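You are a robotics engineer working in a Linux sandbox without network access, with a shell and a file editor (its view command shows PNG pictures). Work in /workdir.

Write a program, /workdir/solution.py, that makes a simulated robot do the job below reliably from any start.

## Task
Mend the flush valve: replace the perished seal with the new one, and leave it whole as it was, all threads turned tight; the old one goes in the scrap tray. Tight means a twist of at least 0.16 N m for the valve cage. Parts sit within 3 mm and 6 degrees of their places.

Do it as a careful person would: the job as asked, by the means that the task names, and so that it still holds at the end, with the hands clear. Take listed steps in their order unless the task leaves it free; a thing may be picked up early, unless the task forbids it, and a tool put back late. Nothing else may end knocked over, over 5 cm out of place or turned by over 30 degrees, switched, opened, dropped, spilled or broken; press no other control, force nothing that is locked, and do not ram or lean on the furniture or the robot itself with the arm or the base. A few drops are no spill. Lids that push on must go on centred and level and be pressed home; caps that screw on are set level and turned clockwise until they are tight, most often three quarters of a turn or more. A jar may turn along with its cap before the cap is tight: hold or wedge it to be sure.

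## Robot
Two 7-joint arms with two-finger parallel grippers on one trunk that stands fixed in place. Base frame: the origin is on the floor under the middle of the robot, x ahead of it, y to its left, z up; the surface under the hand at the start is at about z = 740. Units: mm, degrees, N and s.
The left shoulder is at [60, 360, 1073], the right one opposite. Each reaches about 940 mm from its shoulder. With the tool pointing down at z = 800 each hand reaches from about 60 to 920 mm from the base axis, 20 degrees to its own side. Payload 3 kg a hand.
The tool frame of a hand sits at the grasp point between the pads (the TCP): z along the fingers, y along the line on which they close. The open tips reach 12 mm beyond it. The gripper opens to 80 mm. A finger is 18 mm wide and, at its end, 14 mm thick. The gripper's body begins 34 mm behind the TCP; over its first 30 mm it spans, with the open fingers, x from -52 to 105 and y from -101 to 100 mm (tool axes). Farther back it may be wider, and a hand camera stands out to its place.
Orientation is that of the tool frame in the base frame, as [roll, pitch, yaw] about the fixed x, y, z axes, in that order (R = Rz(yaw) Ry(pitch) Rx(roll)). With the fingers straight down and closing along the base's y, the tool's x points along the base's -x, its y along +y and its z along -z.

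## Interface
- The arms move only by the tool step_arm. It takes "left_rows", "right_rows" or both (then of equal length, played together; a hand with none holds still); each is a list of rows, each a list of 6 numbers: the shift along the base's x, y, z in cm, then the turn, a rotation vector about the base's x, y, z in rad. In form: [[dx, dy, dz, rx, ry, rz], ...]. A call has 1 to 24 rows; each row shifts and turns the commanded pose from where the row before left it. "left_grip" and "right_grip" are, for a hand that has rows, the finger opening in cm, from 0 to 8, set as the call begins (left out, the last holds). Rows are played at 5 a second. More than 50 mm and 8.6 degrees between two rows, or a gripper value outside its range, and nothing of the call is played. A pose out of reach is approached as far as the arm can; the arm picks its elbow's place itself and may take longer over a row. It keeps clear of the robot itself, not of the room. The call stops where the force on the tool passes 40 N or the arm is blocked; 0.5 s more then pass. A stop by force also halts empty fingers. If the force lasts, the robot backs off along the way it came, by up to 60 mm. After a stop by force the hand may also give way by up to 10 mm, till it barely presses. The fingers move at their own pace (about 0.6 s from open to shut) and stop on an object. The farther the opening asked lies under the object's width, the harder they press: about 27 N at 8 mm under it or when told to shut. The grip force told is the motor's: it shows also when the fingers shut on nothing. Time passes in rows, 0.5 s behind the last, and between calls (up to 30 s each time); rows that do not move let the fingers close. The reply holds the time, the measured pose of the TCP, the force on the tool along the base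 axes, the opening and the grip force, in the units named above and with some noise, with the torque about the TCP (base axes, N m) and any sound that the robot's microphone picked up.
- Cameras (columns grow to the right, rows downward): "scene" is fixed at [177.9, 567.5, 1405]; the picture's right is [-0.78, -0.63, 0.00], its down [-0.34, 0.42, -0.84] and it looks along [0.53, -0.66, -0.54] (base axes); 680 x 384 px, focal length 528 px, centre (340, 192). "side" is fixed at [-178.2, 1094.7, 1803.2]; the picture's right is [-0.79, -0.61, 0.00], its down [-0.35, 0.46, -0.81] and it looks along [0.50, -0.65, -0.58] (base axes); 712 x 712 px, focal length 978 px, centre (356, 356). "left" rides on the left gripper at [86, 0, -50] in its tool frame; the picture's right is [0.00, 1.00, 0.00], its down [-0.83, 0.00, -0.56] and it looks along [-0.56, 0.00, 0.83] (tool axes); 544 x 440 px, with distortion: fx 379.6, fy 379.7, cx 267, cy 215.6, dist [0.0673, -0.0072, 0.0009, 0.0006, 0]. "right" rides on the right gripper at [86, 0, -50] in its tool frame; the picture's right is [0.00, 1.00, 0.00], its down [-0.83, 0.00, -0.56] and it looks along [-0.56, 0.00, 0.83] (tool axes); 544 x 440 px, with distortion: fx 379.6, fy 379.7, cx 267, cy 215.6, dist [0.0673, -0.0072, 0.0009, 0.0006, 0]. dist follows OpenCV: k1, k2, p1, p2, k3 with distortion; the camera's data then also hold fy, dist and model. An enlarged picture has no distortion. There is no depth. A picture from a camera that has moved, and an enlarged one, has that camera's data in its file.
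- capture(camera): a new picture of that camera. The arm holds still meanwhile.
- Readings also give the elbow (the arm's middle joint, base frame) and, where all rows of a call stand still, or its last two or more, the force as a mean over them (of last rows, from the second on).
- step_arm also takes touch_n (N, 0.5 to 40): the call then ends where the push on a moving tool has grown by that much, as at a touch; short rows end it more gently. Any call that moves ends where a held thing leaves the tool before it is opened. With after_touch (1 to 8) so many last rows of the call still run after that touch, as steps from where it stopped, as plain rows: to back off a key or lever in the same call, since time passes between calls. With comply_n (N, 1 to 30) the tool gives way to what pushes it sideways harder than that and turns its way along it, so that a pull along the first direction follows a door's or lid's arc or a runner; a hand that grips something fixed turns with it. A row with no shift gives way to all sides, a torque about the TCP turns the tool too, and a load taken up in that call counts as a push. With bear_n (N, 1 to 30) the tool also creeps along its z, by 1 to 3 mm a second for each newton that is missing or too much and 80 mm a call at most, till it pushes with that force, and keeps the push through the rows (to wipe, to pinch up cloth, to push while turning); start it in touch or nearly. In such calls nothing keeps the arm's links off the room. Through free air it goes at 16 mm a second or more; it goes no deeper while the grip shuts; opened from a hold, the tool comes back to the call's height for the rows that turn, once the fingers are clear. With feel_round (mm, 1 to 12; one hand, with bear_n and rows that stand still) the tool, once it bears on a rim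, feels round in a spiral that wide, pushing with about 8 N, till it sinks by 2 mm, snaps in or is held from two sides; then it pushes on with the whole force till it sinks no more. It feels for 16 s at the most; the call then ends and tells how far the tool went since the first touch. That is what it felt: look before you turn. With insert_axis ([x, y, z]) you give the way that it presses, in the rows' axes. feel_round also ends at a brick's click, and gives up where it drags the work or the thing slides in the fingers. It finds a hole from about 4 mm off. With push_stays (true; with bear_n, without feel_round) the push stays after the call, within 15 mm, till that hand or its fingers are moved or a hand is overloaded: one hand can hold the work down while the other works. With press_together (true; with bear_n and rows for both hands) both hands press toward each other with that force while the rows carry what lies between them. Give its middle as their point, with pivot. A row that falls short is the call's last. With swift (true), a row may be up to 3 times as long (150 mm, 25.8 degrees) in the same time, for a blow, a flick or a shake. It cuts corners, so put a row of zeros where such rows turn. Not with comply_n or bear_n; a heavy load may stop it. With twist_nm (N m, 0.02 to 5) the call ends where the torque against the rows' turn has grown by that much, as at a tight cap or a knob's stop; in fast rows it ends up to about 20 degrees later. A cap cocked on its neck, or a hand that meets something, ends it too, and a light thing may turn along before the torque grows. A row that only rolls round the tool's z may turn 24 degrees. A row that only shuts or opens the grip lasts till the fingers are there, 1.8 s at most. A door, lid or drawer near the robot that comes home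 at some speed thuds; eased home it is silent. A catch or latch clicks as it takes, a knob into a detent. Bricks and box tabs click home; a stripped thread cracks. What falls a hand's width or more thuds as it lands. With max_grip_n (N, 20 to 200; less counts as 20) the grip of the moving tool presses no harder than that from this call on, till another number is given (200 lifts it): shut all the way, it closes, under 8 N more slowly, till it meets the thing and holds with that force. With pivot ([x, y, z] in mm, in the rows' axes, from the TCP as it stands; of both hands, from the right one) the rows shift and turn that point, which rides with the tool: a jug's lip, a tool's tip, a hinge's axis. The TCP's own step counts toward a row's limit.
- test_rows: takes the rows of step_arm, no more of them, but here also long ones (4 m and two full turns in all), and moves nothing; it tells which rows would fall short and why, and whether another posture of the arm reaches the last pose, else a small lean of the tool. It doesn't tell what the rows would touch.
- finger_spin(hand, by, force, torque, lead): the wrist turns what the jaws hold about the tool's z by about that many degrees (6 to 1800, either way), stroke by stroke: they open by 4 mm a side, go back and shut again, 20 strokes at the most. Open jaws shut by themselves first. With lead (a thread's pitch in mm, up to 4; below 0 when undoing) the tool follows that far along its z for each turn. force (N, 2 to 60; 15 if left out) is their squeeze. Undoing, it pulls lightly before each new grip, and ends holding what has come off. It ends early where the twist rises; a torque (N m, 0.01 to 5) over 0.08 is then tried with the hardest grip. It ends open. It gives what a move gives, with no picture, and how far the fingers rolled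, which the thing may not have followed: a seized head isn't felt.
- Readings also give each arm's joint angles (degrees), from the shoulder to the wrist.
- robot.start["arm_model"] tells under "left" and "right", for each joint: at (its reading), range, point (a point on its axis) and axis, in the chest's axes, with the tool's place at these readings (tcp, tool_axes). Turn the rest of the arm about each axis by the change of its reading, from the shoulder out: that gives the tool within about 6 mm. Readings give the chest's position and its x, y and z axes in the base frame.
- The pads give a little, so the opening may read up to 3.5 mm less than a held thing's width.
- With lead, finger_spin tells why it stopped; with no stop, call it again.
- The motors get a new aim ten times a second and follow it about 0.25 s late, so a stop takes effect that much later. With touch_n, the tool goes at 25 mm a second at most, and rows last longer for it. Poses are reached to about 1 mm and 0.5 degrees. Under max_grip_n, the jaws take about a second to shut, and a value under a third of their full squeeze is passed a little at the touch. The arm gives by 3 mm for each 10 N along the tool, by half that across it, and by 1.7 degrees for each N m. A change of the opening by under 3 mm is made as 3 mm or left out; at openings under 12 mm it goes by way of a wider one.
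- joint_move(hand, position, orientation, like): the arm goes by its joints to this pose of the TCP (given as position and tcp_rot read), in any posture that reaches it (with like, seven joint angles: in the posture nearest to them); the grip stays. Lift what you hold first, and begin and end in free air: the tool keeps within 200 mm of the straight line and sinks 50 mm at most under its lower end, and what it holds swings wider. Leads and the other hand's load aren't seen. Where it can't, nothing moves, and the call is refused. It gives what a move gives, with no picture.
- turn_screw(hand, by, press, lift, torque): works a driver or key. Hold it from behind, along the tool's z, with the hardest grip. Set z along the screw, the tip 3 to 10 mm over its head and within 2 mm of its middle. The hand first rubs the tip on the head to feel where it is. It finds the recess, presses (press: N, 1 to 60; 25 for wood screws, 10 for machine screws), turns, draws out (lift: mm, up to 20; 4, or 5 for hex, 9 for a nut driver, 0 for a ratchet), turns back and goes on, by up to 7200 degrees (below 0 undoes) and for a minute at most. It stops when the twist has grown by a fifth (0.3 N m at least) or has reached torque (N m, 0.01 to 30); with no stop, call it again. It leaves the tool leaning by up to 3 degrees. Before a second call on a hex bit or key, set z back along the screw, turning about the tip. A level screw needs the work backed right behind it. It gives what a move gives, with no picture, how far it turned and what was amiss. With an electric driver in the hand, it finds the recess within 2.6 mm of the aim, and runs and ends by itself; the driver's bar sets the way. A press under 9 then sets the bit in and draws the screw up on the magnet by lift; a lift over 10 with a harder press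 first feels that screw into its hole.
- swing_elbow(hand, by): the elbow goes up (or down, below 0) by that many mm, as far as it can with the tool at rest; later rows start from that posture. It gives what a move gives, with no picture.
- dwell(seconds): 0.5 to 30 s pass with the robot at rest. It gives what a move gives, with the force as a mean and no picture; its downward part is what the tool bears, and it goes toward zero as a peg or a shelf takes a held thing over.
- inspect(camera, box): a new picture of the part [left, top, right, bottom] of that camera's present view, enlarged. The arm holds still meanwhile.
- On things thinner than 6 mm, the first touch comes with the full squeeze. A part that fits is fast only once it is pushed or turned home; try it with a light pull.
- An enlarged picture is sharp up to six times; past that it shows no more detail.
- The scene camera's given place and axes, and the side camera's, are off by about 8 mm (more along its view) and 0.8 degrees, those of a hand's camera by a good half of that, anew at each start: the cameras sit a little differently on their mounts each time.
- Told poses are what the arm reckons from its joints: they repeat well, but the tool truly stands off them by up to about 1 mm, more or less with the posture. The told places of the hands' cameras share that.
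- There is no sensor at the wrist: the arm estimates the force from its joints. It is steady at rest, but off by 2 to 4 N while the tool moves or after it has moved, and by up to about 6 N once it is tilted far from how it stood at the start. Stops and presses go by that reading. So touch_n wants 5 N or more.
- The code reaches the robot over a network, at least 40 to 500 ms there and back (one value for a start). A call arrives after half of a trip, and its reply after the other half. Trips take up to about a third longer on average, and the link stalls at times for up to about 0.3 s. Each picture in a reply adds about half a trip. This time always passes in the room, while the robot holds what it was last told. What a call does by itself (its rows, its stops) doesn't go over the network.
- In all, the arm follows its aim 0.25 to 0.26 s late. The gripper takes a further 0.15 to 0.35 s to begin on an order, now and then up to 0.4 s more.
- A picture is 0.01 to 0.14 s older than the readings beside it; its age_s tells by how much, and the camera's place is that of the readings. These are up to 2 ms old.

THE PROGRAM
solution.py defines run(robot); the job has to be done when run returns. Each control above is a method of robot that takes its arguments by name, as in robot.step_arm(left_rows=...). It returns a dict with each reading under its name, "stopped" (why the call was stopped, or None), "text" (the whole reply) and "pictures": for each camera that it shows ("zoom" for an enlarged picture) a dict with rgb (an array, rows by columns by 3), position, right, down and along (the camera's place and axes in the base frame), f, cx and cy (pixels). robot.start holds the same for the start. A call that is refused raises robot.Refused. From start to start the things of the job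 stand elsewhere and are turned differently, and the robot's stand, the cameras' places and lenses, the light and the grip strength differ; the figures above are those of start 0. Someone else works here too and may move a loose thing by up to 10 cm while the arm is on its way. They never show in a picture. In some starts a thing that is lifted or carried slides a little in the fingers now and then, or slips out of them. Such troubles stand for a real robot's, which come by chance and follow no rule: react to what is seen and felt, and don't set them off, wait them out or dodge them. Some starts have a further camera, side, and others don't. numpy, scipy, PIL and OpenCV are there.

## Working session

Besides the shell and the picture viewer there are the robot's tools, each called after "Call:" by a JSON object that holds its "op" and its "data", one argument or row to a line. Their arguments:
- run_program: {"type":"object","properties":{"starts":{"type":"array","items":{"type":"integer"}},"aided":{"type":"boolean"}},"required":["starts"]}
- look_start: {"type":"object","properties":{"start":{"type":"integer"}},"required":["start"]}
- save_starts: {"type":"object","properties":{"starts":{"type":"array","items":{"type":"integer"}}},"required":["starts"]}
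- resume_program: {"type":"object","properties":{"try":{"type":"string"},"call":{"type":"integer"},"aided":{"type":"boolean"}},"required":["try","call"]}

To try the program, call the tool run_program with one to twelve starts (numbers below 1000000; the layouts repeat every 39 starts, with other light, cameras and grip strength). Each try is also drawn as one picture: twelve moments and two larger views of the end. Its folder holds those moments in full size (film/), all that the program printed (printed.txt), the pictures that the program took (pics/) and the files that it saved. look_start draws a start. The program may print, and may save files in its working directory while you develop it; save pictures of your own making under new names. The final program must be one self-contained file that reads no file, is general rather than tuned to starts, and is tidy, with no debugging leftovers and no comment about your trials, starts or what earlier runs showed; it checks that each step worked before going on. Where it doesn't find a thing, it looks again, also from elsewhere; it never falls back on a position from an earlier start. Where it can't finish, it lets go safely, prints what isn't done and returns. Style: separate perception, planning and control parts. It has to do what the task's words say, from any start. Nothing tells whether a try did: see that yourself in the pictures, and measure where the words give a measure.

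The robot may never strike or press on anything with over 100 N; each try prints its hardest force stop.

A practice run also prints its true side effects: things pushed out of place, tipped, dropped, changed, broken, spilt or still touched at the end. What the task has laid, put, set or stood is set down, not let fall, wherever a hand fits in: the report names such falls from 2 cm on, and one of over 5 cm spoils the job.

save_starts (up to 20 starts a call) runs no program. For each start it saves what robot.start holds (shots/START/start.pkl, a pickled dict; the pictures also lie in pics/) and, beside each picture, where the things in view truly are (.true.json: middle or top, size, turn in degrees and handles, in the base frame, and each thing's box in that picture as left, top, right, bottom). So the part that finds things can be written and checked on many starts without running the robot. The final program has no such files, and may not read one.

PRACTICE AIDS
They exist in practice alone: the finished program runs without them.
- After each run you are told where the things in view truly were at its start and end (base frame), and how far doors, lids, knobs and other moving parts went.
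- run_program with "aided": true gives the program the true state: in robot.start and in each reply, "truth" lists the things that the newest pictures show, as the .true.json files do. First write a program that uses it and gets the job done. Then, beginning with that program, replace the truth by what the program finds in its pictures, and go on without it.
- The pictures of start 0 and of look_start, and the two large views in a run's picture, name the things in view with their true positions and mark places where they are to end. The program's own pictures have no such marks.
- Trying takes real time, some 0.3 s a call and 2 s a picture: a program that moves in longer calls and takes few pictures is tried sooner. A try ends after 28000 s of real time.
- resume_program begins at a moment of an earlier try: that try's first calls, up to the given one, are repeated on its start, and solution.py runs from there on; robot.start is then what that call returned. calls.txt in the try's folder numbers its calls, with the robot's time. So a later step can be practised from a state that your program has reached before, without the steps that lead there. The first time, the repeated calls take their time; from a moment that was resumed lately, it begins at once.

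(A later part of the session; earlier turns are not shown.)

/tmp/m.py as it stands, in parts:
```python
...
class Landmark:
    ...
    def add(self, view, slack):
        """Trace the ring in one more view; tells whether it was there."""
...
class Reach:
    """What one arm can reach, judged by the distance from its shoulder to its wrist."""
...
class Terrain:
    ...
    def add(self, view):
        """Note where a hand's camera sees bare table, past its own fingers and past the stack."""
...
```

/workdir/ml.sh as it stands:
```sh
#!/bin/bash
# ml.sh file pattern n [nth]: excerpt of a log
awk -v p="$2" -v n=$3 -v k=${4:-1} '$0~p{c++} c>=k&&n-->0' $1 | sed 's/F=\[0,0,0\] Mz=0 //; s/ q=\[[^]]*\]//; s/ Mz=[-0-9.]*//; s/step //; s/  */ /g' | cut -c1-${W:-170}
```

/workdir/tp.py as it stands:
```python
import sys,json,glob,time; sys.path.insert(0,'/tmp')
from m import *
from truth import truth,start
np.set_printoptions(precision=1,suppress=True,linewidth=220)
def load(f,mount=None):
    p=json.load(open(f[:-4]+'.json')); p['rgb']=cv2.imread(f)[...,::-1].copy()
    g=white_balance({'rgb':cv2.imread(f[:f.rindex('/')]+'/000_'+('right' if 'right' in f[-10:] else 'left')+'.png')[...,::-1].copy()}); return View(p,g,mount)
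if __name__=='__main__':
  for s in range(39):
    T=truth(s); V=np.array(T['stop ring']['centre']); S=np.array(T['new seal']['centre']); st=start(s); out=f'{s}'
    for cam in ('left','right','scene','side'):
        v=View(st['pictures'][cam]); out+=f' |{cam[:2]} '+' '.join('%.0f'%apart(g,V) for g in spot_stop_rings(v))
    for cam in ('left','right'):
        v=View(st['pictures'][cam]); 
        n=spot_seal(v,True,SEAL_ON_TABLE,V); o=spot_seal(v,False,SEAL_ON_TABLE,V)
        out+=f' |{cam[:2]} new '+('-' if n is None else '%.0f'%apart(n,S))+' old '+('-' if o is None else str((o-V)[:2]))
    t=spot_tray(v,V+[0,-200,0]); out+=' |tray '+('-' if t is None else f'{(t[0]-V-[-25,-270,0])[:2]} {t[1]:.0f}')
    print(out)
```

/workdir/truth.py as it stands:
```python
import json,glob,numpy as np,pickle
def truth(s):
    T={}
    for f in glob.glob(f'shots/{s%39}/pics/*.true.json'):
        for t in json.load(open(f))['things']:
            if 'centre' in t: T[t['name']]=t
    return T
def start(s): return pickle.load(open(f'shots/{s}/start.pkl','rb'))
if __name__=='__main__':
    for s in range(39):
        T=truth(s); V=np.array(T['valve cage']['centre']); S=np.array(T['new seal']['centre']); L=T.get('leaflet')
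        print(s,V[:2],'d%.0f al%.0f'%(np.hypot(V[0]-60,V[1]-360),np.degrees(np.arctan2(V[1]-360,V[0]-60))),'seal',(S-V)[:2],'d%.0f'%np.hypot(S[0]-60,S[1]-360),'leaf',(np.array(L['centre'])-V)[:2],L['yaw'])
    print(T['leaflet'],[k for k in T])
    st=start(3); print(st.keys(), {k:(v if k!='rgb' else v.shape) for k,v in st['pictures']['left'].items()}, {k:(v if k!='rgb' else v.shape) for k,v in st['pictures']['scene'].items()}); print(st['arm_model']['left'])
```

Call:
{"op": "run_program", "data": {
  "starts": [163,179,185,177,168,189,169,174,190,165,161,180],
  "aided": true
}}

```text
start 163: the program ran to its end; ended at 364 s after 203 calls; force stops 0; side effects: none; picture: runs/022_start163/film.png
truly, at the start (base frame, mm): new seal middle [770.0, 97.0, 744.0], turned 94.0 degrees; lift tube middle [760.0, -70.0, 856.0], turned -90.0 degrees; stop ring middle [760.0, -70.0, 874.0], turned -90.0 degrees; flush button middle [760.0, -70.0, 916.0], turned -90.0 degrees; valve cage middle [760.0, -70.0, 819.0], turned -90.0 degrees; perished seal middle [760.0, -70.0, 800.0], turned -90.0 degrees; scrap tray top [735.0, -340.0, 744.0], turned -90.0 degrees; scrap tray middle [735.0, -340.0, 752.0], turned -90.0 degrees
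truly, at the end (base frame, mm): new seal middle [760.0, -70.0, 800.0], turned 81.0 degrees; lift tube middle [760.0, -70.0, 856.0], turned -89.0 degrees; stop ring middle [760.0, -70.0, 874.0], turned -68.0 degrees; flush button middle [760.0, -70.0, 916.0], turned -88.0 degrees; valve cage middle [760.0, -70.0, 819.0], turned -63.0 degrees; perished seal middle [737.0, -341.0, 748.0], turned -107.0 degrees; scrap tray top [735.0, -340.0, 744.0], turned -90.0 degrees; scrap tray middle [735.0, -340.0, 752.0], turned -90.0 degrees
truly, parts that move: tool box lid turns from 0 (shut) to 105 (open) degrees: -0 at the start, -0 to -0 on the way, -0 at the end
The valve is mended.

start 179: the program ran to its end; ended at 533 s after 278 calls; force stops 1, the hardest at 44 N; side effects: none; picture: runs/022_start179/film.png
truly, at the start (base frame, mm): new seal middle [743.0, -89.0, 744.0], turned 0.0 degrees; lift tube middle [610.0, -20.0, 856.0], turned -90.0 degrees; stop ring middle [610.0, -20.0, 874.0], turned -90.0 degrees; flush button middle [610.0, -20.0, 916.0], turned -90.0 degrees; valve cage middle [610.0, -20.0, 819.0], turned -90.0 degrees; perished seal middle [610.0, -20.0, 800.0], turned -90.0 degrees; scrap tray top [585.0, -290.0, 744.0], turned -90.0 degrees; scrap tray middle [585.0, -290.0, 752.0], turned -90.0 degrees
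truly, at the end (base frame, mm): new seal middle [579.0, 129.0, 744.0], turned 32.0 degrees; lift tube middle [610.0, -20.0, 854.0], turned -88.0 degrees; stop ring middle [609.0, -20.0, 880.0], turned 104.0 degrees; flush button middle [610.0, -20.0, 914.0], turned -37.0 degrees; valve cage middle [610.0, -20.0, 825.0], turned 104.0 degrees; perished seal middle [465.0, 10.0, 744.0], turned -121.0 degrees; scrap tray top [585.0, -290.0, 744.0], turned -90.0 degrees; leaflet middle [921.0, 65.0, 873.0], turned -93.0 degrees; scrap tray middle [585.0, -290.0, 752.0], turned -90.0 degrees
truly, parts that move: tool box lid turns from 0 (shut) to 105 (open) degrees: -0 at the start, -0 to -0 on the way, -0 at the end
The seals could not be swapped: the stack does not lift off.
Stopped: the right arm was stopped: stopped in row 3 (right hand): the force on the tool passed its limit at 44 N (the readings are from after the stop); the commanded pose is now the measured one.
Not done: put the new seal in; lay the old seal in the scrap tray; put the valve together, tight.

start 185: the program ran to its end; ended at 418 s after 214 calls; force stops 0; side effects: none; picture: runs/022_start185/film.png
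truly, at the start (base frame, mm): new seal middle [847.0, 100.0, 744.0], turned 92.0 degrees; lift tube middle [760.0, -20.0, 856.0], turned -90.0 degrees; stop ring middle [760.0, -20.0, 874.0], turned -90.0 degrees; flush button middle [760.0, -20.0, 916.0], turned -90.0 degrees; valve cage middle [760.0, -20.0, 819.0], turned -90.0 degrees; perished seal middle [760.0, -20.0, 800.0], turned -90.0 degrees; scrap tray top [735.0, -290.0, 744.0], turned -90.0 degrees; scrap tray middle [735.0, -290.0, 752.0], turned -90.0 degrees
truly, at the end (base frame, mm): new seal middle [760.0, -20.0, 800.0], turned 96.0 degrees; lift tube middle [760.0, -19.0, 856.0], turned -90.0 degrees; stop ring middle [760.0, -20.0, 874.0], turned -56.0 degrees; flush button middle [760.0, -19.0, 916.0], turned -90.0 degrees; valve cage middle [760.0, -20.0, 819.0], turned -64.0 degrees; perished seal middle [735.0, -292.0, 748.0], turned -117.0 degrees; scrap tray top [735.0, -290.0, 744.0], turned -90.0 degrees; scrap tray middle [735.0, -290.0, 752.0], turned -90.0 degrees
truly, parts that move: tool box lid turns from 0 (shut) to 105 (open) degrees: -0 at the start, -0 to -0 on the way, -0 at the end
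The valve is mended.

start 177: the program ran to its end; ended at 411 s after 229 calls; force stops 1, the hardest at 56 N; side effects: none; picture: runs/022_start177/film.png
truly, at the start (base frame, mm): new seal middle [750.0, 131.0, 744.0], turned 101.0 degrees; lift tube middle [660.0, 130.0, 856.0], turned -90.0 degrees; stop ring middle [660.0, 130.0, 874.0], turned -90.0 degrees; flush button middle [660.0, 130.0, 916.0], turned -90.0 degrees; valve cage middle [660.0, 130.0, 819.0], turned -90.0 degrees; perished seal middle [660.0, 130.0, 800.0], turned -90.0 degrees; scrap tray top [635.0, -140.0, 744.0], turned -90.0 degrees; scrap tray middle [635.0, -140.0, 752.0], turned -90.0 degrees
truly, at the end (base frame, mm): new seal middle [660.0, 130.0, 800.0], turned -142.0 degrees; lift tube middle [660.0, 130.0, 856.0], turned -90.0 degrees; stop ring middle [660.0, 130.0, 874.0], turned -71.0 degrees; flush button middle [660.0, 130.0, 916.0], turned -90.0 degrees; valve cage middle [660.0, 130.0, 819.0], turned -67.0 degrees; perished seal middle [636.0, -140.0, 748.0], turned -103.0 degrees; scrap tray top [635.0, -140.0, 744.0], turned -90.0 degrees; scrap tray middle [635.0, -140.0, 752.0], turned -90.0 degrees
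truly, parts that move: tool box lid turns from 0 (shut) to 105 (open) degrees: -0 at the start, -0 to -0 on the way, -0 at the end
Stopped: neither hand finds a way to the old seal.
Not done: lay the old seal in the scrap tray.

start 168: the program ran to its end; ended at 493 s after 228 calls; force stops 1, the hardest at 49 N; side effects: none; picture: runs/022_start168/film.png
truly, at the start (base frame, mm): new seal middle [818.0, 306.0, 744.0], turned 74.0 degrees; lift tube middle [810.0, 130.0, 856.0], turned -90.0 degrees; stop ring middle [810.0, 130.0, 874.0], turned -90.0 degrees; flush button middle [810.0, 130.0, 916.0], turned -90.0 degrees; valve cage middle [810.0, 130.0, 819.0], turned -90.0 degrees; perished seal middle [810.0, 130.0, 800.0], turned -90.0 degrees; scrap tray top [785.0, -140.0, 744.0], turned -90.0 degrees
truly, at the end (base frame, mm): new seal middle [810.0, 130.0, 800.0], turned 61.0 degrees; lift tube middle [811.0, 130.0, 856.0], turned -90.0 degrees; stop ring middle [810.0, 130.0, 874.0], turned -67.0 degrees; flush button middle [811.0, 130.0, 916.0], turned -90.0 degrees; valve cage middle [810.0, 130.0, 819.0], turned -65.0 degrees; perished seal middle [787.0, -140.0, 748.0], turned -98.0 degrees; scrap tray top [785.0, -138.0, 744.0], turned -90.0 degrees; scrap tray middle [785.0, -138.0, 752.0], turned -90.0 degrees; leaflet middle [1021.0, 110.0, 873.0], turned -89.0 degrees
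truly, parts that move: tool box lid turns from 0 (shut) to 105 (open) degrees: -0 at the start, -0 to -0 on the way, -0 at the end
Stopped: neither hand finds a way to the old seal.
Not done: lay the old seal in the scrap tray.

start 189: the program ran to its end; ended at 373 s after 202 calls; force stops 0; side effects: none; picture: runs/022_start189/film.png
truly, at the start (base frame, mm): new seal middle [566.0, 180.0, 744.0], turned -110.0 degrees; lift tube middle [660.0, -70.0, 856.0], turned -90.0 degrees; stop ring middle [660.0, -70.0, 874.0], turned -90.0 degrees; flush button middle [660.0, -70.0, 916.0], turned -90.0 degrees; valve cage middle [660.0, -70.0, 819.0], turned -90.0 degrees; perished seal middle [660.0, -70.0, 800.0], turned -90.0 degrees; scrap tray top [635.0, -340.0, 744.0], turned -90.0 degrees
truly, at the end (base frame, mm): new seal middle [659.0, -70.0, 800.0], turned -123.0 degrees; lift tube middle [660.0, -70.0, 856.0], turned -93.0 degrees; stop ring middle [660.0, -70.0, 874.0], turned -65.0 degrees; flush button middle [660.0, -71.0, 916.0], turned -93.0 degrees; valve cage middle [660.0, -70.0, 819.0], turned -66.0 degrees; perished seal middle [636.0, -343.0, 748.0], turned -114.0 degrees; scrap tray top [635.0, -340.0, 744.0], turned -90.0 degrees; scrap tray middle [635.0, -340.0, 752.0], turned -90.0 degrees
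truly, parts that move: tool box lid turns from 0 (shut) to 105 (open) degrees: -0 at the start, -0 to -0 on the way, -0 at the end
The valve is mended.

start 169: the program ran to its end; ended at 428 s after 213 calls; force stops 0; side effects: none; picture: runs/022_start169/film.png
truly, at the start (base frame, mm): new seal middle [608.0, 23.0, 744.0], turned -54.0 degrees; lift tube middle [760.0, 80.0, 856.0], turned -90.0 degrees; stop ring middle [760.0, 80.0, 874.0], turned -90.0 degrees; flush button middle [760.0, 80.0, 916.0], turned -90.0 degrees; valve cage middle [760.0, 80.0, 819.0], turned -90.0 degrees; perished seal middle [760.0, 80.0, 800.0], turned -90.0 degrees; scrap tray top [735.0, -190.0, 744.0], turned -90.0 degrees; scrap tray middle [735.0, -190.0, 752.0], turned -90.0 degrees
truly, at the end (base frame, mm): new seal middle [759.0, 80.0, 800.0], turned -75.0 degrees; lift tube middle [760.0, 79.0, 856.0], turned -94.0 degrees; stop ring middle [760.0, 80.0, 874.0], turned -62.0 degrees; flush button middle [760.0, 79.0, 916.0], turned -92.0 degrees; valve cage middle [760.0, 80.0, 819.0], turned -64.0 degrees; perished seal middle [737.0, -191.0, 748.0], turned -134.0 degrees; scrap tray top [735.0, -190.0, 744.0], turned -90.0 degrees; scrap tray middle [735.0, -190.0, 752.0], turned -90.0 degrees
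truly, parts that move: tool box lid turns from 0 (shut) to 105 (open) degrees: -0 at the start, -0 to -0 on the way, -0 at the end
The valve is mended.

start 174: the program ran to its end; ended at 421 s after 233 calls; force stops 0; side effects: none; picture: runs/022_start174/film.png
truly, at the start (base frame, mm): new seal middle [487.0, 0.0, 744.0], turned -53.0 degrees; lift tube middle [660.0, 30.0, 856.0], turned -90.0 degrees; stop ring middle [660.0, 30.0, 874.0], turned -90.0 degrees; flush button middle [660.0, 30.0, 916.0], turned -90.0 degrees; valve cage middle [660.0, 30.0, 819.0], turned -90.0 degrees; perished seal middle [660.0, 30.0, 800.0], turned -90.0 degrees; scrap tray top [635.0, -240.0, 744.0], turned -90.0 degrees; scrap tray middle [635.0, -240.0, 752.0], turned -90.0 degrees
truly, at the end (base frame, mm): new seal middle [660.0, 30.0, 800.0], turned -90.0 degrees; lift tube middle [660.0, 30.0, 856.0], turned -95.0 degrees; stop ring middle [660.0, 30.0, 874.0], turned -59.0 degrees; flush button middle [660.0, 31.0, 916.0], turned -95.0 degrees; valve cage middle [660.0, 30.0, 819.0], turned -59.0 degrees; perished seal middle [637.0, -243.0, 748.0], turned -135.0 degrees; scrap tray top [635.0, -240.0, 744.0], turned -90.0 degrees; scrap tray middle [635.0, -240.0, 752.0], turned -90.0 degrees
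truly, parts that move: tool box lid turns from 0 (shut) to 105 (open) degrees: -0 at the start, -0 to -0 on the way, -0 at the end
The valve is mended.

start 190: the program ran to its end; ended at 467 s after 222 calls; force stops 0; side effects: none; picture: runs/022_start190/film.png
truly, at the start (base frame, mm): new seal middle [598.0, 36.0, 744.0], turned 126.0 degrees; lift tube middle [760.0, 30.0, 856.0], turned -90.0 degrees; stop ring middle [760.0, 30.0, 874.0], turned -90.0 degrees; flush button middle [760.0, 30.0, 916.0], turned -90.0 degrees; valve cage middle [760.0, 30.0, 819.0], turned -90.0 degrees; perished seal middle [760.0, 30.0, 800.0], turned -90.0 degrees; scrap tray top [735.0, -240.0, 744.0], turned -90.0 degrees; scrap tray middle [735.0, -240.0, 752.0], turned -90.0 degrees
truly, at the end (base frame, mm): new seal middle [760.0, 30.0, 800.0], turned 116.0 degrees; lift tube middle [759.0, 30.0, 856.0], turned -90.0 degrees; stop ring middle [760.0, 30.0, 874.0], turned -66.0 degrees; flush button middle [759.0, 30.0, 916.0], turned -90.0 degrees; valve cage middle [760.0, 30.0, 819.0], turned -64.0 degrees; perished seal middle [738.0, -242.0, 748.0], turned -123.0 degrees; scrap tray top [735.0, -240.0, 744.0], turned -90.0 degrees; scrap tray middle [735.0, -240.0, 752.0], turned -90.0 degrees
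truly, parts that move: tool box lid turns from 0 (shut) to 105 (open) degrees: -0 at the start, -0 to -0 on the way, -0 at the end
The valve is mended.

start 165: the program ran to its end; ended at 362 s after 202 calls; force stops 0; side effects: none; picture: runs/022_start165/film.png
truly, at the start (base frame, mm): new seal middle [507.0, 144.0, 744.0], turned 170.0 degrees; lift tube middle [610.0, 80.0, 856.0], turned -90.0 degrees; stop ring middle [610.0, 80.0, 874.0], turned -90.0 degrees; flush button middle [610.0, 80.0, 916.0], turned -90.0 degrees; valve cage middle [610.0, 80.0, 819.0], turned -90.0 degrees; perished seal middle [610.0, 80.0, 800.0], turned -90.0 degrees; scrap tray top [585.0, -190.0, 744.0], turned -90.0 degrees; scrap tray middle [585.0, -190.0, 752.0], turned -90.0 degrees; tool box lid middle [954.0, -370.0, 907.0], turned to -0.0 degrees (shut 0.0, open 105.0); leaflet middle [816.0, 199.0, 873.0], turned -77.0 degrees
truly, at the end (base frame, mm): new seal middle [610.0, 80.0, 800.0], turned 165.0 degrees; lift tube middle [610.0, 80.0, 856.0], turned -90.0 degrees; stop ring middle [610.0, 80.0, 874.0], turned -57.0 degrees; flush button middle [610.0, 80.0, 916.0], turned -90.0 degrees; valve cage middle [610.0, 80.0, 819.0], turned -59.0 degrees; perished seal middle [586.0, -191.0, 748.0], turned -116.0 degrees; scrap tray top [585.0, -190.0, 744.0], turned -90.0 degrees; scrap tray middle [585.0, -190.0, 752.0], turned -90.0 degrees
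truly, parts that move: tool box lid turns from 0 (shut) to 105 (open) degrees: -0 at the start, -0 to -0 on the way, -0 at the end
The valve is mended.

start 161: the program ran to its end; ended at 387 s after 202 calls; force stops 0; side effects: none; picture: runs/022_start161/film.png
truly, at the start (base frame, mm): new seal middle [769.0, 204.0, 744.0], turned -35.0 degrees; lift tube middle [760.0, -20.0, 856.0], turned -90.0 degrees; stop ring middle [760.0, -20.0, 874.0], turned -90.0 degrees; flush button middle [760.0, -20.0, 916.0], turned -90.0 degrees; valve cage middle [760.0, -20.0, 819.0], turned -90.0 degrees; perished seal middle [760.0, -20.0, 800.0], turned -90.0 degrees; scrap tray top [735.0, -290.0, 744.0], turned -90.0 degrees
truly, at the end (base frame, mm): new seal middle [760.0, -20.0, 800.0], turned -38.0 degrees; lift tube middle [760.0, -20.0, 856.0], turned -90.0 degrees; stop ring middle [760.0, -20.0, 874.0], turned -63.0 degrees; flush button middle [760.0, -21.0, 916.0], turned -90.0 degrees; valve cage middle [760.0, -20.0, 819.0], turned -63.0 degrees; perished seal middle [737.0, -293.0, 748.0], turned -118.0 degrees; scrap tray top [735.0, -290.0, 744.0], turned -90.0 degrees; scrap tray middle [735.0, -290.0, 752.0], turned -90.0 degrees
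truly, parts that move: tool box lid turns from 0 (shut) to 105 (open) degrees: -0 at the start, -0 to -0 on the way, -0 at the end
The valve is mended.

start 180: the program ran to its end; ended at 387 s after 203 calls; force stops 0; side effects: none; picture: runs/022_start180/film.png
truly, at the start (base frame, mm): new seal middle [662.0, 126.0, 744.0], turned 113.0 degrees; lift tube middle [610.0, -20.0, 856.0], turned -90.0 degrees; stop ring middle [610.0, -20.0, 874.0], turned -90.0 degrees; flush button middle [610.0, -20.0, 916.0], turned -90.0 degrees; valve cage middle [610.0, -20.0, 819.0], turned -90.0 degrees; perished seal middle [610.0, -20.0, 800.0], turned -90.0 degrees; scrap tray top [585.0, -290.0, 744.0], turned -90.0 degrees; scrap tray middle [585.0, -290.0, 752.0], turned -90.0 degrees
truly, at the end (base frame, mm): new seal middle [610.0, -20.0, 800.0], turned 120.0 degrees; lift tube middle [610.0, -20.0, 856.0], turned -88.0 degrees; stop ring middle [610.0, -20.0, 874.0], turned -61.0 degrees; flush button middle [610.0, -19.0, 916.0], turned -88.0 degrees; valve cage middle [610.0, -20.0, 819.0], turned -64.0 degrees; perished seal middle [586.0, -291.0, 748.0], turned -155.0 degrees; scrap tray top [585.0, -290.0, 744.0], turned -90.0 degrees; scrap tray middle [585.0, -290.0, 752.0], turned -90.0 degrees
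truly, parts that move: tool box lid turns from 0 (shut) to 105 (open) degrees: -0 at the start, -0 to -0 on the way, -0 at the end
The valve is mended.
```

```bash
cd /workdir; W=175 ./ml.sh runs/022_start179/log.txt "== lift_off_valve" 75 | grep -v "fit_ring\|calibrate" | sed 's/stopped in row/SIR/; s/storing[^ ]*//; s/liftube[^ ]*//; s/flubutt[^ ]*//; s/valcage[^ ]*//'
```

```text
== lift_off_valve (call 85, t=170.7)
 -> plan_grip: G[610.41 -20.53 808.7 ]h-55t0
[86] 173.8 l n11 g78.0 p=[611.1,-20.8,831.5] h=-54.7 tl=0.5 F=[1.3,-0.3,-1.2] w=77.8/0.1 
[87] 176.2 l n8 p=[610.7,-20.5,803.2] h=-54.8 tl=0.1 F=[0.6,-0.9,1.1] w=77.8/0.1 
[88] 178.0 l n1 g37.0 p=[610.6,-20.5,803.1] h=-54.4 tl=0.1 F=[0.2,-1.1,0.8] w=55.2/21.7 perseal[610,-20,801]y-90t0
[89] 181.0 l n8 p=[610.3,-20.6,823.2] h=-54.4 tl=0.1 F=[0.8,-1.6,-0.3] w=38.9/7.1 perseal[610,-20,816]y-90t0
== lay_aside (call 89, t=181.0)
 -> plan_grip: None
 -> plan_grip: None
 -> plan_grip: G[465.41 9.47 752.7 ]h-86t0
 -> plan_rest: ([465.41 9.47 744.5 ],G[465.41 9.47 752.7 ]h-86t0)
[90] 182.8 l n4 p=[609.9,-21.0,914.6] h=-54.4 tl=0.1 F=[1.4,-1.8,-0.5] w=38.9/7.1 perseal[610,-21,908]y-90t0
[91] 184.7 l n6 p=[465.4,10.3,915.3] h=-86.3 tl=0.2 F=[1.3,-1.1,0.2] w=38.9/7.2  perseal[466,10,909]y-122t0
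[92] 186.6 l n6 p=[466.0,9.0,783.0] h=-85.6 tl=0.2 F=[0.9,-1.2,0.3] w=38.9/7.2  perseal[466,9,776]y-121t0
[93] 189.0 l n8 p=[465.3,9.7,753.7] h=-85.6 tl=0.3 F=[0.3,-1.4,-0.4] w=38.9/6.8 perseal[465,10,747]y-121t0
[94] 190.3 l n1 g64.0 p=[465.3,9.8,753.8] h=-85.6 tl=0.4 F=[0.3,-1.4,-0.3] w=63.8/0.1 perseal[465,10,744]y-121t0
[95] 192.1 l n4 p=[464.6,9.5,832.1] h=-86.2 tl=0.2 F=[0.9,-1.0,-1.2] w=63.8/0.2 
 -> put_down: True
[97] 193.3 capt l n0 p=[464.7,9.5,832.4] h=-86.2 tl=0.2 F=[1.0,-0.9,-1.1] w=63.8/0.1 
 -> spot_seal: [465.41 11.47 744.5 ]
 -> lay_aside: True
 -> lift_off_valve: True
== fetch_new_seal (call 97, t=193.3)
== stand_astride (call 97, t=193.3)
 -> plan_grip: G[742.25 -88.03 754.89]h-168t-18
[98] 195.3 l n1 g69.0 p=[464.8,9.6,869.7] h=-86.2 tl=0.2 F=[2.4,-1.3,-0.2] w=68.9/0.0 
[99] 198.2 l n11 g69.0 p=[741.8,-88.0,870.8] h=-168.0 tl=18.0 F=[0.9,-1.8,0.1] w=68.9/0.1  toolid[954,-470,907]yNonetNone toobox[955,-470,801]y-90t
[100] 199.3 l n1 g69.0 p=[741.8,-88.7,833.6] h=-168.3 tl=18.1 F=[0.6,-0.6,-0.6] w=68.9/0.0 
[102] 200.5 capt l n0 p=[741.8,-88.7,833.8] h=-168.3 tl=18.1 F=[0.7,-0.7,-0.3] w=68.9/0.1 
 -> spot_seal: [744.02 -89.36 744.5 ]
[103] 202.7 l n4 p=[742.9,-89.3,785.6] h=-168.4 tl=18.1 F=[1.3,-1.5,-0.5] w=68.9/0.1 
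[104] 206.2 l n8 p=[736.9,-87.3,774.0] h=-168.4 tl=18.4 F=[2.2,0.1,0.2] w=68.9/0.0 the left forearm leant on something, up to 47 N | hardest press of base, trunk or arm so far
[105] 209.2 l n6 p=[732.9,-85.6,769.2] h=-168.3 tl=18.3 F=[1.5,-1.8,-0.8] w=68.9/0.1 the left forearm leant on something, up to 47 N | hardest press of base, trunk or arm so f
[106] 210.3 l n2 p=[742.4,-89.2,834.2] h=-168.3 tl=18.1 F=[1.9,-1.3,-0.9] w=68.9/0.0 hardest press of base, trunk or arm so far: 46 N 
== search (call 106, t=210.3)
[107] 212.3 l n6 p=[742.3,-89.6,1040.2] h=-168.4 tl=18.1 F=[1.0,-0.8,-2.2] w=68.9/0.1 hardest press of base, trunk or arm so far: 46 N 
[108] 216.4 l n17 p=[663.2,-35.4,1061.1] h=-33.1 tl=9.8 F=[1.0,-0.2,-0.4] w=68.9/0.0 hardest press of base, trunk or arm so far: 46 N 
[110] 217.6 capt l n0 p=[663.2,-35.5,1061.0] h=-33.3 tl=9.8 F=[0.9,-0.8,-0.2] w=68.9/0.1 
 -> spot_seal: [742.25 -88.03 744.5 ]
 -> search: True
 -> plan_grip: G[742.25 -88.03 754.89]h-168t-18
[111] 222.7 l n17 g69.0 p=[741.0,-87.9,835.1] h=-168.3 tl=18.3 F=[0.1,-0.7,-2.3] w=68.9/0.1 hardest press of base, trunk or arm so far: 46 N 
[113] 223.9 capt l n0 p=[740.9,-87.9,835.0] h=-168.2 tl=18.2 F=[0.1,-0.9,-2.1] w=68.9/0.1 
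 -> spot_seal: [744.02 -89.36 744.5 ]
[114] 226.3 l n4 p=[742.7,-89.4,785.9] h=-168.1 tl=17.7 F=[1.4,-1.9,1.2] w=68.9/0.0 hardest press of base, trunk or arm so far: 46 N 
[115] 229.5 l n8 p=[737.2,-87.2,773.9] h=-168.3 tl=18.3 F=[1.3,-1.3,-1.0] w=68.9/0.0 the left forearm leant on something, up to 43 N | hardest press of base, trunk or arm so f
[116] 232.7 l n5 p=[733.7,-84.3,768.0] h=-168.3 tl=18.2 F=[1.1,-2.1,-1.5] w=68.9/0.0 the left forearm leant on something, up to 45 N | hardest press of base, trunk or arm so f
[117] 233.9 l n2 p=[742.1,-89.5,834.4] h=-168.4 tl=18.0 F=[0.1,-0.7,0.1] w=68.9/0.1 hardest press of base, trunk or arm so far: 46 N 
== search (call 117, t=233.9)
[118] 236.0 l n6 p=[742.0,-89.7,1040.9] h=-168.4 tl=18.0 F=[1.3,-1.9,-0.4] w=68.9/0.1 hardest press of base, trunk or arm so far: 46 N 
[119] 240.1 l n17 p=[662.5,-34.9,1059.3] h=-32.8 tl=10.0 F=[3.3,-0.3,0.9] w=68.9/0.0 hardest press of base, trunk or arm so far: 46 N 
[121] 241.3 capt l n0 p=[662.5,-34.9,1059.4] h=-33.1 tl=9.9 F=[2.2,-0.6,1.3] w=68.9/0.0 
 -> spot_seal: [742.25 -88.03 744.5 ]
 -> search: True
 -> plan_grip: G[742.25 -88.03 754.89]h-168t-18
[122] 246.4 l n17 g69.0 p=[742.2,-88.5,835.0] h=-168.8 tl=18.1 F=[0.5,-1.8,-0.3] w=68.9/0.1 hardest press of base, trunk or arm so far: 46 N 
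[124] 247.6 capt l n0 p=[742.7,-87.7,835.1] h=-168.5 tl=18.1 F=[0.6,-2.0,-0.9] w=68.9/0.1 
 -> spot_seal: [744.02 -89.36 744.5 ]
[125] 249.9 l n4 p=[742.2,-89.6,784.6] h=-168.5 tl=18.1 F=[1.1,-1.1,0.0] w=68.9/0.0 hardest press of base, trunk or arm so far: 46 N 
[126] 253.4 l n8 p=[736.7,-86.4,770.6] h=-168.0 tl=18.4 F=[1.3,-1.6,0.2] w=68.9/0.1 the left forearm leant on something, up to 47 N | hardest press of base, trunk or arm so fa
[127] 255.2 l n5 p=[741.1,-88.8,759.9] h=-168.0 tl=18.3 F=[1.0,-2.9,0.1] w=68.9/0.1 the left forearm leant on something, up to 19 N | hardest press of base, trunk or arm so fa
[128] 257.5 l n2 p=[734.5,-83.9,767.5] h=-168.0 tl=18.4 F=[2.4,-2.1,-0.6] w=68.9/0.1 the left forearm leant on something, up to 45 N | hardest press of base, trunk or arm so f
[129] 258.6 l n2 p=[742.6,-88.7,834.6] h=-168.0 tl=17.8 F=[1.8,-2.6,0.1] w=68.9/0.1 hardest press of base, trunk or arm so far: 47 N 
== search (call 129, t=258.6)
[130] 260.6 l n6 p=[742.4,-88.7,1039.8] h=-168.0 tl=17.8 F=[2.4,-1.7,-1.7] w=68.9/0.1 hardest press of base, trunk or arm so far: 47 N 
[131] 264.8 l n17 p=[662.3,-36.6,1060.2] h=-33.2 tl=10.5 F=[0.2,-0.5,-0.6] w=68.9/0.0 hardest press of base, trunk or arm so far: 47 N 
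[133] 266.1 capt l n0 p=[662.5,-36.6,1060.7] h=-33.4 tl=10.4 F=[0.8,-0.9,-0.4] w=68.9/0.1 
```

```bash
cd /workdir && cat kin.py | head -40; grep "^\[10[345]\]\|^\[12[678]\]" runs/022_start179/log.txt | cut -c1-330; grep -l "leant" runs/*/log.txt; sed -n '/== return_stack/,$p' runs/022_start179/log.txt | grep -n "==\|stopped\|-> [ps]" | cut -c1-220 | head -50
```

```text
import numpy as np, pickle
from scipy.spatial.transform import Rotation as Ro
from lib0 import toolR
def rot(a,t):
    K=np.array([[0,-a[2],a[1]],[a[2],0,-a[0]],[-a[1],a[0],0]])
    return np.eye(3)+np.sin(t)*K+(1-np.cos(t))*K@K
class Kin:
    def __init__(s,start,h):
        m=start['arm_model'][h]; c=np.array(start['chest position'])
        s.at=np.array(m['at']); s.rng=np.array(m['range']); s.P=np.array(m['point'])+c
        s.A=np.array(m['axis']); s.A/=np.linalg.norm(s.A,axis=1)[:,None]
        s.tcp=np.array(m['tcp'])+c; s.R=np.array(m['tool_axes']).T
    def fk(s,q):
        R=np.eye(3); t=np.zeros(3); P=[];A=[]
        for i in range(7):
            P.append(R@s.P[i]+t); A.append(R@s.A[i])
            Q=rot(s.A[i],np.radians(q[i]-s.at[i]))
            t=t+R@(s.P[i]-Q@s.P[i]); R=R@Q
        return R@s.tcp+t,R@s.R,np.array(P),np.array(A)
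    def ik(s,p,R,q,it=60,margin=3):
        q=np.array(q,float)
        for _ in range(it):
            t,Q,P,A=s.fk(q)
            e=np.r_[(p-t)/300,Ro.from_matrix(R@Q.T).as_rotvec()]
            if np.linalg.norm(e)<1e-3: return q
            J=np.vstack([np.cross(A,t-P).T/300,A.T])
            dq=J.T@np.linalg.solve(J@J.T+1e-3*np.eye(6),e)
            dq*=min(1,0.3/np.abs(dq).max())
            q=np.clip(q+np.degrees(dq),s.rng[:,0]+margin,s.rng[:,1]-margin)
        return None
[103] 202.7 step l n4 p=[742.9,-89.3,785.6] h=-168.4 tl=18.1 F=[1.3,-1.5,-0.5] Mz=0.26 w=68.9/0.1 q=[34,68,1,56,-20,45,-121]  liftube[500,-189,837]y-105t0
[104] 206.2 step l n8 p=[736.9,-87.3,774.0] h=-168.4 tl=18.4 F=[2.2,0.1,0.2] Mz=-0.19 w=68.9/0.0 q=[35,67,1,59,-21,42,-119] the left forearm leant on something, up to 47 N | hardest press of base, trunk or arm so far: 46 N | stopped i storing[500,-189,842]y95t0 valcage[500,-189,787]y98t0
[105] 209.2 step l n6 p=[732.9,-85.6,769.2] h=-168.3 tl=18.3 F=[1.5,-1.8,-0.8] Mz=0.08 w=68.9/0.1 q=[35,67,1,60,-21,42,-119] the left forearm leant on something, up to 47 N | hardest press of base, trunk or arm so far: 46 N | stopped i storing[500,-190,842]y94t0 valcage[500,-190,787]y97t0
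[126] 253.4 step l n8 p=[736.7,-86.4,770.6] h=-168.0 tl=18.4 F=[1.3,-1.6,0.2] Mz=0.04 w=68.9/0.1 q=[29,68,10,58,-32,44,-114] the left forearm leant on something, up to 47 N | hardest press of base, trunk or arm so far: 47 N | stopped i storing[500,-190,842]y93t0 valcage[500,-190,787]y96t0
[127] 255.2 step l n5 p=[741.1,-88.8,759.9] h=-168.0 tl=18.3 F=[1.0,-2.9,0.1] Mz=0.09 w=68.9/0.1 q=[30,72,10,54,-32,45,-115] the left forearm leant on something, up to 19 N | hardest press of base, trunk or arm so far: 47 N | stopped i liftube[500,-190,837]y-105t0 flubutt[500,-190,897]y-105t0
[128] 257.5 step l n2 p=[734.5,-83.9,767.5] h=-168.0 tl=18.4 F=[2.4,-2.1,-0.6] Mz=-0.01 w=68.9/0.1 q=[29,68,10,60,-33,43,-114] the left forearm leant on something, up to 45 N | hardest press of base, trunk or arm so far: 47 N | stopped i flubutt[500,-189,897]y-105t0
runs/022_start179/log.txt
1:== return_stack (call 208, t=421.2)
12:   -> stack_slide: [-0.32 -0.    0.63]
22:== pass_seal (call 226, t=451.8)
24:== pick_seal (call 227, t=453.9)
25:== stand_astride (call 227, t=453.9)
26:== search (call 227, t=453.9)
29:   -> spot_seal: None
32:   -> spot_seal: [741.19 -91.45 744.5 ]
34:   -> search: True
35:   -> plan_grip: None
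36:== search (call 233, t=461.1)
39:   -> spot_seal: [743.41 -88.11 744.5 ]
41:   -> search: True
42:   -> plan_grip: G[743.41 -88.11 752.7 ]h27t0
46:   -> spot_seal: [744.41 -89.11 744.5 ]
49:   -> stand_astride: (G[743.41 -88.11 752.7 ]h27t0,[744.41 -89.11 744.5 ])
52:   -> pick_seal: 0
53:== lay_aside (call 244, t=478.5)
54:   -> plan_grip: G[580.41 129.47 752.7 ]h58t0
55:   -> plan_rest: ([580.41 129.47 744.5 ],G[580.41 129.47 752.7 ]h58t0)
62:   -> put_down: True
64:   -> spot_seal: [580.41 129.07 744.5 ]
68:== lift_stack (call 254, t=497.9)
75:   -> plan_park: ([ 500.42 -190.52  740.  ],-15.00)
84:[267] 519.1 step r n16 p=[609.5,-20.7,926.7] h=-180.0 tl=90.0 F=[-1.6,1.7,-3.9] Mz=-0.37 w=24.0/21.5 q=[48,27,-6,126,-133,69,-17] hardest press of base, trunk or arm so far: 48 N | stopped in row 9 (right hand): the f
85:[268] 520.5 step r n10 p=[609.9,-20.6,926.7] h=179.9 tl=90.0 F=[-1.9,0.8,-2.7] Mz=-0.24 w=24.0/22.5 q=[48,27,-6,126,-133,69,-17] hardest press of base, trunk or arm so far: 48 N | stopped in row 3 (right hand): the fo
87:== return_stack (call 269, t=521.4)
90:[273] 525.3 step r n12 p=[608.3,-22.2,927.0] h=179.6 tl=90.4 F=[1.9,3.3,-3.4] Mz=-0.27 w=24.0/21.8 q=[48,27,-6,126,-133,70,-16] hardest press of base, trunk or arm so far: 48 N | stopped in row 3 (right hand): the for
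92:[275] 528.1 step r n24 p=[608.6,-22.5,912.5] h=179.6 tl=90.8 F=[1.4,4.0,-2.8] Mz=-0.11 w=24.0/22.2 q=[48,30,-6,126,-133,71,-15] hardest press of base, trunk or arm so far: 48 N | stopped in row 6 (right hand): the for
```

View /workdir/runs/022_start179/film.png

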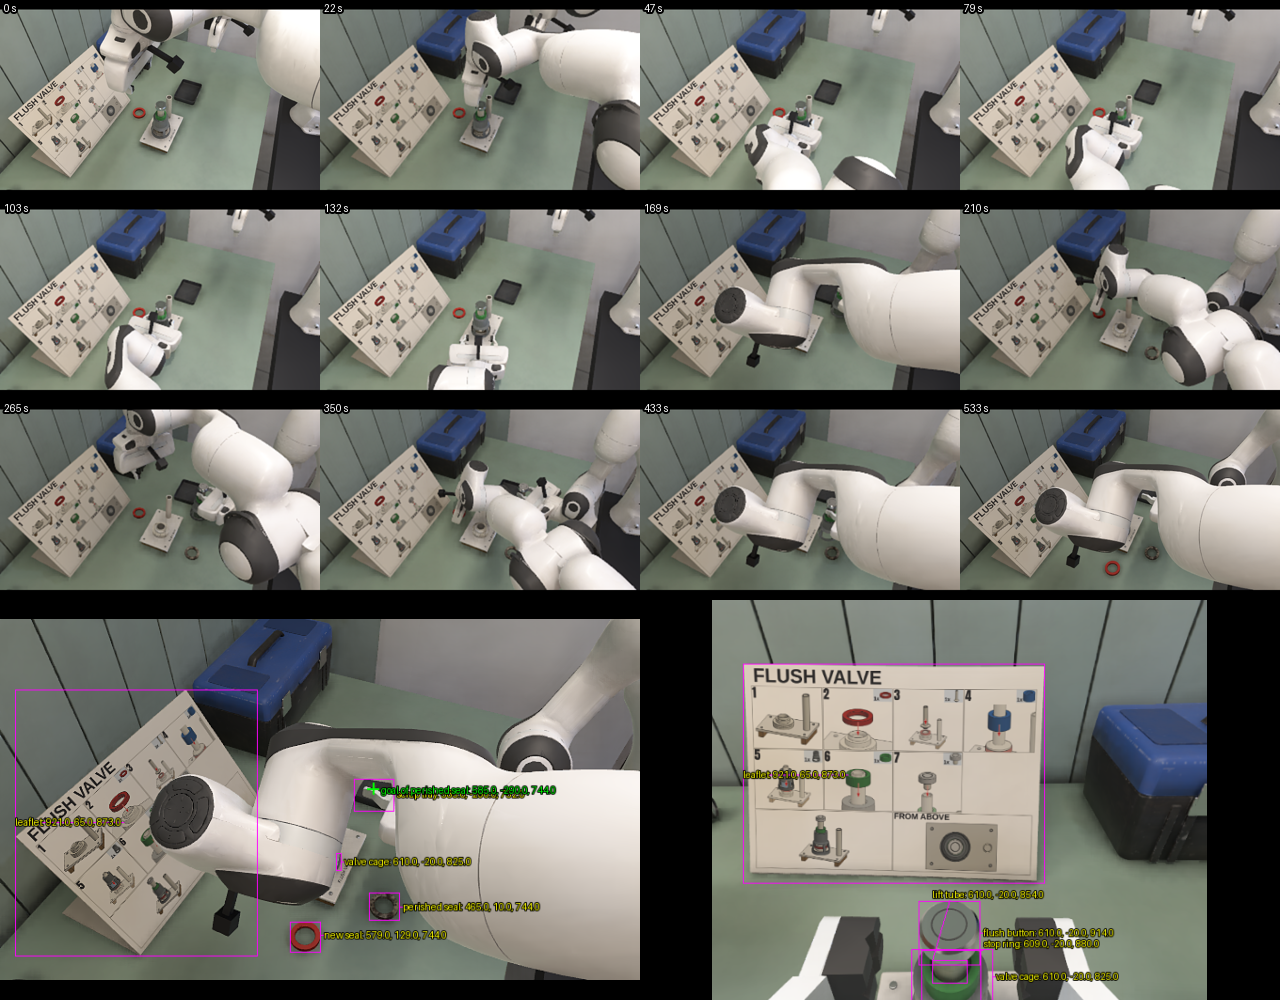

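```bash
cd /workdir && python3 - <<'E'
from tp import *; from kin import Kin
k=Kin(start(23),'left'); st=start(23)
r=Reach(np.add(st['chest position'],st['arm_model']['left']['point'][0]))
for q in ([34,68,1,56,-20,45,-121],[35,67,1,59,-21,42,-119],[29,68,10,58,-32,44,-114],[30,72,10,54,-32,45,-115]):
    t,R,P,A=k.fk(q); 
    # wrist centre: where axes 5 and 6 meet
    s=np.linalg.lstsq(np.c_[A[4],-A[5]],P[5]-P[4],rcond=None)[0]; W=P[4]+A[4]*s[0]
    d=np.array([610,-100,887])-W
    ax=R[:,2]; fl=t-207*ax; o=r.shoulder-fl; o-=ax*(o@ax); W2=fl+88*o/np.linalg.norm(o)
    print('tcp',t,'wrist',W,'model',W2,'pipe top along j6 axis %.0f, forearm axis %.0f, dist from j6 axis %.0f'%(d@A[5],d@A[4],np.linalg.norm(d-A[5]*(d@A[5]))),'j6',A[5].round(2),'fore',A[4].round(2))
E
for s in 177 168; do echo "-- $s"; sed -n '/== scrap_old/,$p' runs/022_start$s/log.txt | sed 's/ q=\[[^]]*\]//; s/ Mz=[-0-9.]*//; s/step //; s/stopped in row/SIR/; s/toolid.*//' | cut -c1-200 | sed -n '1,42p' | grep -v "^==" | tail -n +8; done
```

```text
tcp [747.89 -81.51 785.82] wrist [627.15 -30.14 968.42] model [619.21 -38.95 965.33] pipe top along j6 axis -81, forearm axis -67, dist from j6 axis 73 j6 [0.69 0.67 0.27] fore [-0.68  0.48  0.56]
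tcp [736.1  -94.12 780.82] wrist [615.11 -36.68 961.44] model [606.   -46.18 957.94] pipe top along j6 axis -65, forearm axis -71, dist from j6 axis 73 j6 [0.72 0.64 0.27] fore [-0.65  0.48  0.59]
tcp [741.97 -85.06 778.37] wrist [624.85 -25.57 960.87] model [611.25 -39.11 955.55] pipe top along j6 axis -77, forearm axis -72, dist from j6 axis 73 j6 [0.75 0.59 0.29] fore [-0.63  0.52  0.58]
tcp [736.61 -91.46 753.39] wrist [622.   -33.69 938.02] model [609.04 -46.26 933.05] pipe top along j6 axis -63, forearm axis -57, dist from j6 axis 57 j6 [0.76 0.59 0.28] fore [-0.63  0.52  0.58]
-- 177
[195] 359.8 capt r n0 p=[513.7,131.0,832.4] h=32.2 tl=0.2 F=[0.2,-0.4,-1.1] w=68.6/0.0  
   -> spot_seal: [516.71 129.18 744.5 ]
[196] 361.3 r n4 p=[516.4,128.8,783.2] h=32.6 tl=0.1 F=[0.4,-0.8,-0.7] w=68.6/0.0  
[197] 363.5 r n8 p=[516.1,128.9,752.5] h=32.1 tl=0.0 F=[0.6,-1.6,-0.2] w=68.6/0.0  
   -> stand_astride: (G[513.33 131.33 752.7 ]h32t0,[516.71 129.18 744.5 ])
[198] 364.7 r n1 g37.0 p=[516.1,129.0,752.9] h=32.1 tl=0.0 F=[0.4,-1.7,0.8] w=38.8/7.2  perseal[515,129,745]y-67t0
[199] 366.0 r n4 p=[516.4,129.2,770.8] h=32.1 tl=0.0 F=[1.2,-0.9,-2.2] w=38.8/7.6  perseal[516,129,762]y-67t0
   -> pick_seal: 0
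[200] 367.4 r n4 p=[516.4,128.2,869.5] h=32.0 tl=0.0 F=[0.0,-1.9,-1.4] w=38.5/7.3  perseal[516,128,861]y-70t0
[201] 370.4 r n12 p=[637.0,-140.4,870.1] h=0.3 tl=0.2 F=[0.1,0.5,-1.1] w=38.5/7.2  perseal[636,-140,862]y-102t0 
[202] 371.7 r n4 p=[636.5,-140.6,786.2] h=-0.2 tl=0.2 F=[-0.4,-0.7,0.2] w=38.5/6.8  perseal[636,-140,778]y-103t0
[203] 373.9 r n8 p=[636.7,-140.7,758.0] h=-0.2 tl=0.2 F=[1.5,-0.5,0.3] w=38.5/6.6  perseal[636,-141,750]y-103t0
[204] 375.2 r n1 g64.0 p=[636.2,-140.2,758.2] h=-0.1 tl=0.4 F=[1.4,-0.1,0.4] w=63.7/0.1  perseal[636,-140,748]y-103t0
[205] 376.6 r n4 p=[636.4,-141.1,836.7] h=0.4 tl=0.2 F=[2.2,-0.7,-1.2] w=63.7/0.0  
   -> put_down: True
[207] 377.7 capt r n0 p=[636.5,-140.9,836.5] h=0.4 tl=0.2 F=[2.0,-0.7,-1.2] w=63.7/0.0  
   -> spot_seal: [ 638.37 -140.16  748.5 ]
[208] 379.6 r n6 p=[636.3,-141.4,1040.1] h=0.4 tl=0.2 F=[1.7,0.8,0.7] w=63.7/0.0  
[209] 380.7 r n3 p=[537.5,-167.7,1069.4] h=21.9 tl=9.8 F=[1.5,-0.5,0.1] w=63.7/0.1  
[211] 381.8 capt r n0 p=[537.7,-167.4,1069.7] h=21.8 tl=10.0 F=[1.2,-1.3,0.9] w=63.7/0.0  
   -> spot_tray: ([ 960.55 -330.89  740.  ],180.00)
   -> spot_seal: None
   -> find_tray: ([ 960.55 -330.89  740.  ],180.00,False)
[212] 383.7 r n5 p=[458.7,7.3,1059.8] h=42.4 tl=10.0 F=[0.9,0.0,0.3] w=63.7/0.0  
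[214] 384.7 capt r n0 p=[459.3,6.4,1059.9] h=42.4 tl=10.0 F=[-0.3,-1.4,-0.2] w=63.7/0.1  
   -> spot_seal: [ 634.55 -138.89  744.5 ]
   -> search: True
-- 168
[183] 414.6 capt r n0 p=[664.4,131.6,833.4] h=29.0 tl=0.3 F=[-0.2,2.2,-0.7] w=68.8/0.1  
   -> spot_seal: [665.88 130.28 744.5 ]
[184] 417.0 r n4 p=[666.2,130.6,782.6] h=29.5 tl=0.2 F=[-1.9,0.7,0.3] w=68.8/0.0  perseal[693,47,744]y-69t0
[185] 419.5 r n8 p=[666.4,130.8,753.5] h=29.1 tl=0.1 F=[-1.3,-0.6,0.5] w=68.8/0.1  perseal[694,44,744]y-69t0
   -> stand_astride: (G[664.24 131.37 752.7 ]h29t0,[665.88 130.28 744.5 ])
[186] 421.2 r n1 g37.0 p=[666.5,130.9,752.8] h=29.1 tl=0.1 F=[-1.1,0.0,1.2] w=36.9/0.9  
[187] 422.9 r n4 p=[666.3,130.4,770.6] h=29.1 tl=0.1 F=[0.6,-0.2,-1.1] w=36.8/0.1  
[188] 424.4 r n1 g69.0 p=[666.3,130.5,770.7] h=29.1 tl=0.1 F=[0.5,-0.1,-1.0] w=68.8/0.0  
   -> plan_grip: G[665.88 130.28 752.7 ]h29t0
[189] 425.9 r n2 g69.0 p=[666.1,129.8,832.6] h=28.6 tl=0.1 F=[-0.7,0.8,0.3] w=68.8/0.0  
[191] 427.4 capt r n0 p=[666.0,130.2,832.8] h=28.7 tl=0.1 F=[-0.4,1.3,0.7] w=68.8/0.0  
   -> spot_seal: [694.77  47.61 744.5 ]
   -> plan_grip: G[694.77  47.61 752.7 ]h28t0
[192] 429.7 r n3 g69.0 p=[694.7,47.9,833.3] h=27.8 tl=0.0 F=[-1.3,0.2,-1.3] w=68.8/0.1  
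[194] 431.1 capt r n0 p=[694.8,47.6,832.8] h=27.7 tl=0.2 F=[-1.2,0.1,-0.6] w=68.8/0.2  
   -> spot_seal: [695.54  44.38 744.5 ]
[195] 433.8 r n4 p=[695.2,44.4,782.9] h=27.8 tl=0.4 F=[-2.9,0.9,-1.9] w=68.8/0.2  
[196] 436.4 r n8 p=[695.5,44.9,753.0] h=27.8 tl=0.3 F=[-1.3,2.0,0.2] w=68.8/0.0  
   -> stand_astride: (G[694.77  47.61 752.7 ]h28t0,[695.54  44.38 744.5 ])
[197] 438.1 r n1 g37.0 p=[695.7,44.7,753.0] h=27.8 tl=0.2 F=[-0.1,1.6,2.6] w=39.3/6.9  perseal[695,44,745]y-70t0
[198] 439.9 r n4 p=[694.9,44.5,770.7] h=27.8 tl=0.3 F=[-1.2,2.7,-0.7] w=39.1/6.9  perseal[694,44,762]y-70t0
   -> pick_seal: 0
[199] 441.7 r n4 p=[695.1,44.9,870.1] h=27.8 tl=0.3 F=[-1.4,1.5,-2.4] w=39.1/6.9  perseal[694,44,862]y-70t0
[200] 444.5 r n9 p=[788.4,-141.0,870.3] h=-0.2 tl=0.3 F=[-1.8,1.7,-1.1] w=39.1/6.7  perseal[787,-141,862]y-98t0 
[201] 446.2 r n4 p=[788.8,-142.9,787.0] h=-0.1 tl=0.4 F=[-2.4,0.1,-0.3] w=39.1/7.1  perseal[788,-143,778]y-98t1
[202] 448.7 r n8 p=[788.1,-140.7,756.8] h=0.2 tl=0.2 F=[-2.3,-0.5,2.6] w=39.3/6.9  perseal[787,-141,749]y-98t0
[203] 450.3 r n1 g64.0 p=[788.0,-140.7,756.8] h=0.2 tl=0.3 F=[-1.8,-0.1,0.9] w=64.2/0.0  perseal[787,-140,748]y-98t0 scrtray[785,-138,752]y-90t0
[204] 452.0 r n4 p=[788.3,-142.0,836.7] h=0.2 tl=0.1 F=[-0.2,1.1,-0.1] w=64.2/0.0  
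   -> put_down: True
[206] 453.5 capt r n0 p=[788.4,-141.8,836.6] h=0.2 tl=0.1 F=[-0.2,1.4,0.1] w=64.2/0.1  
```

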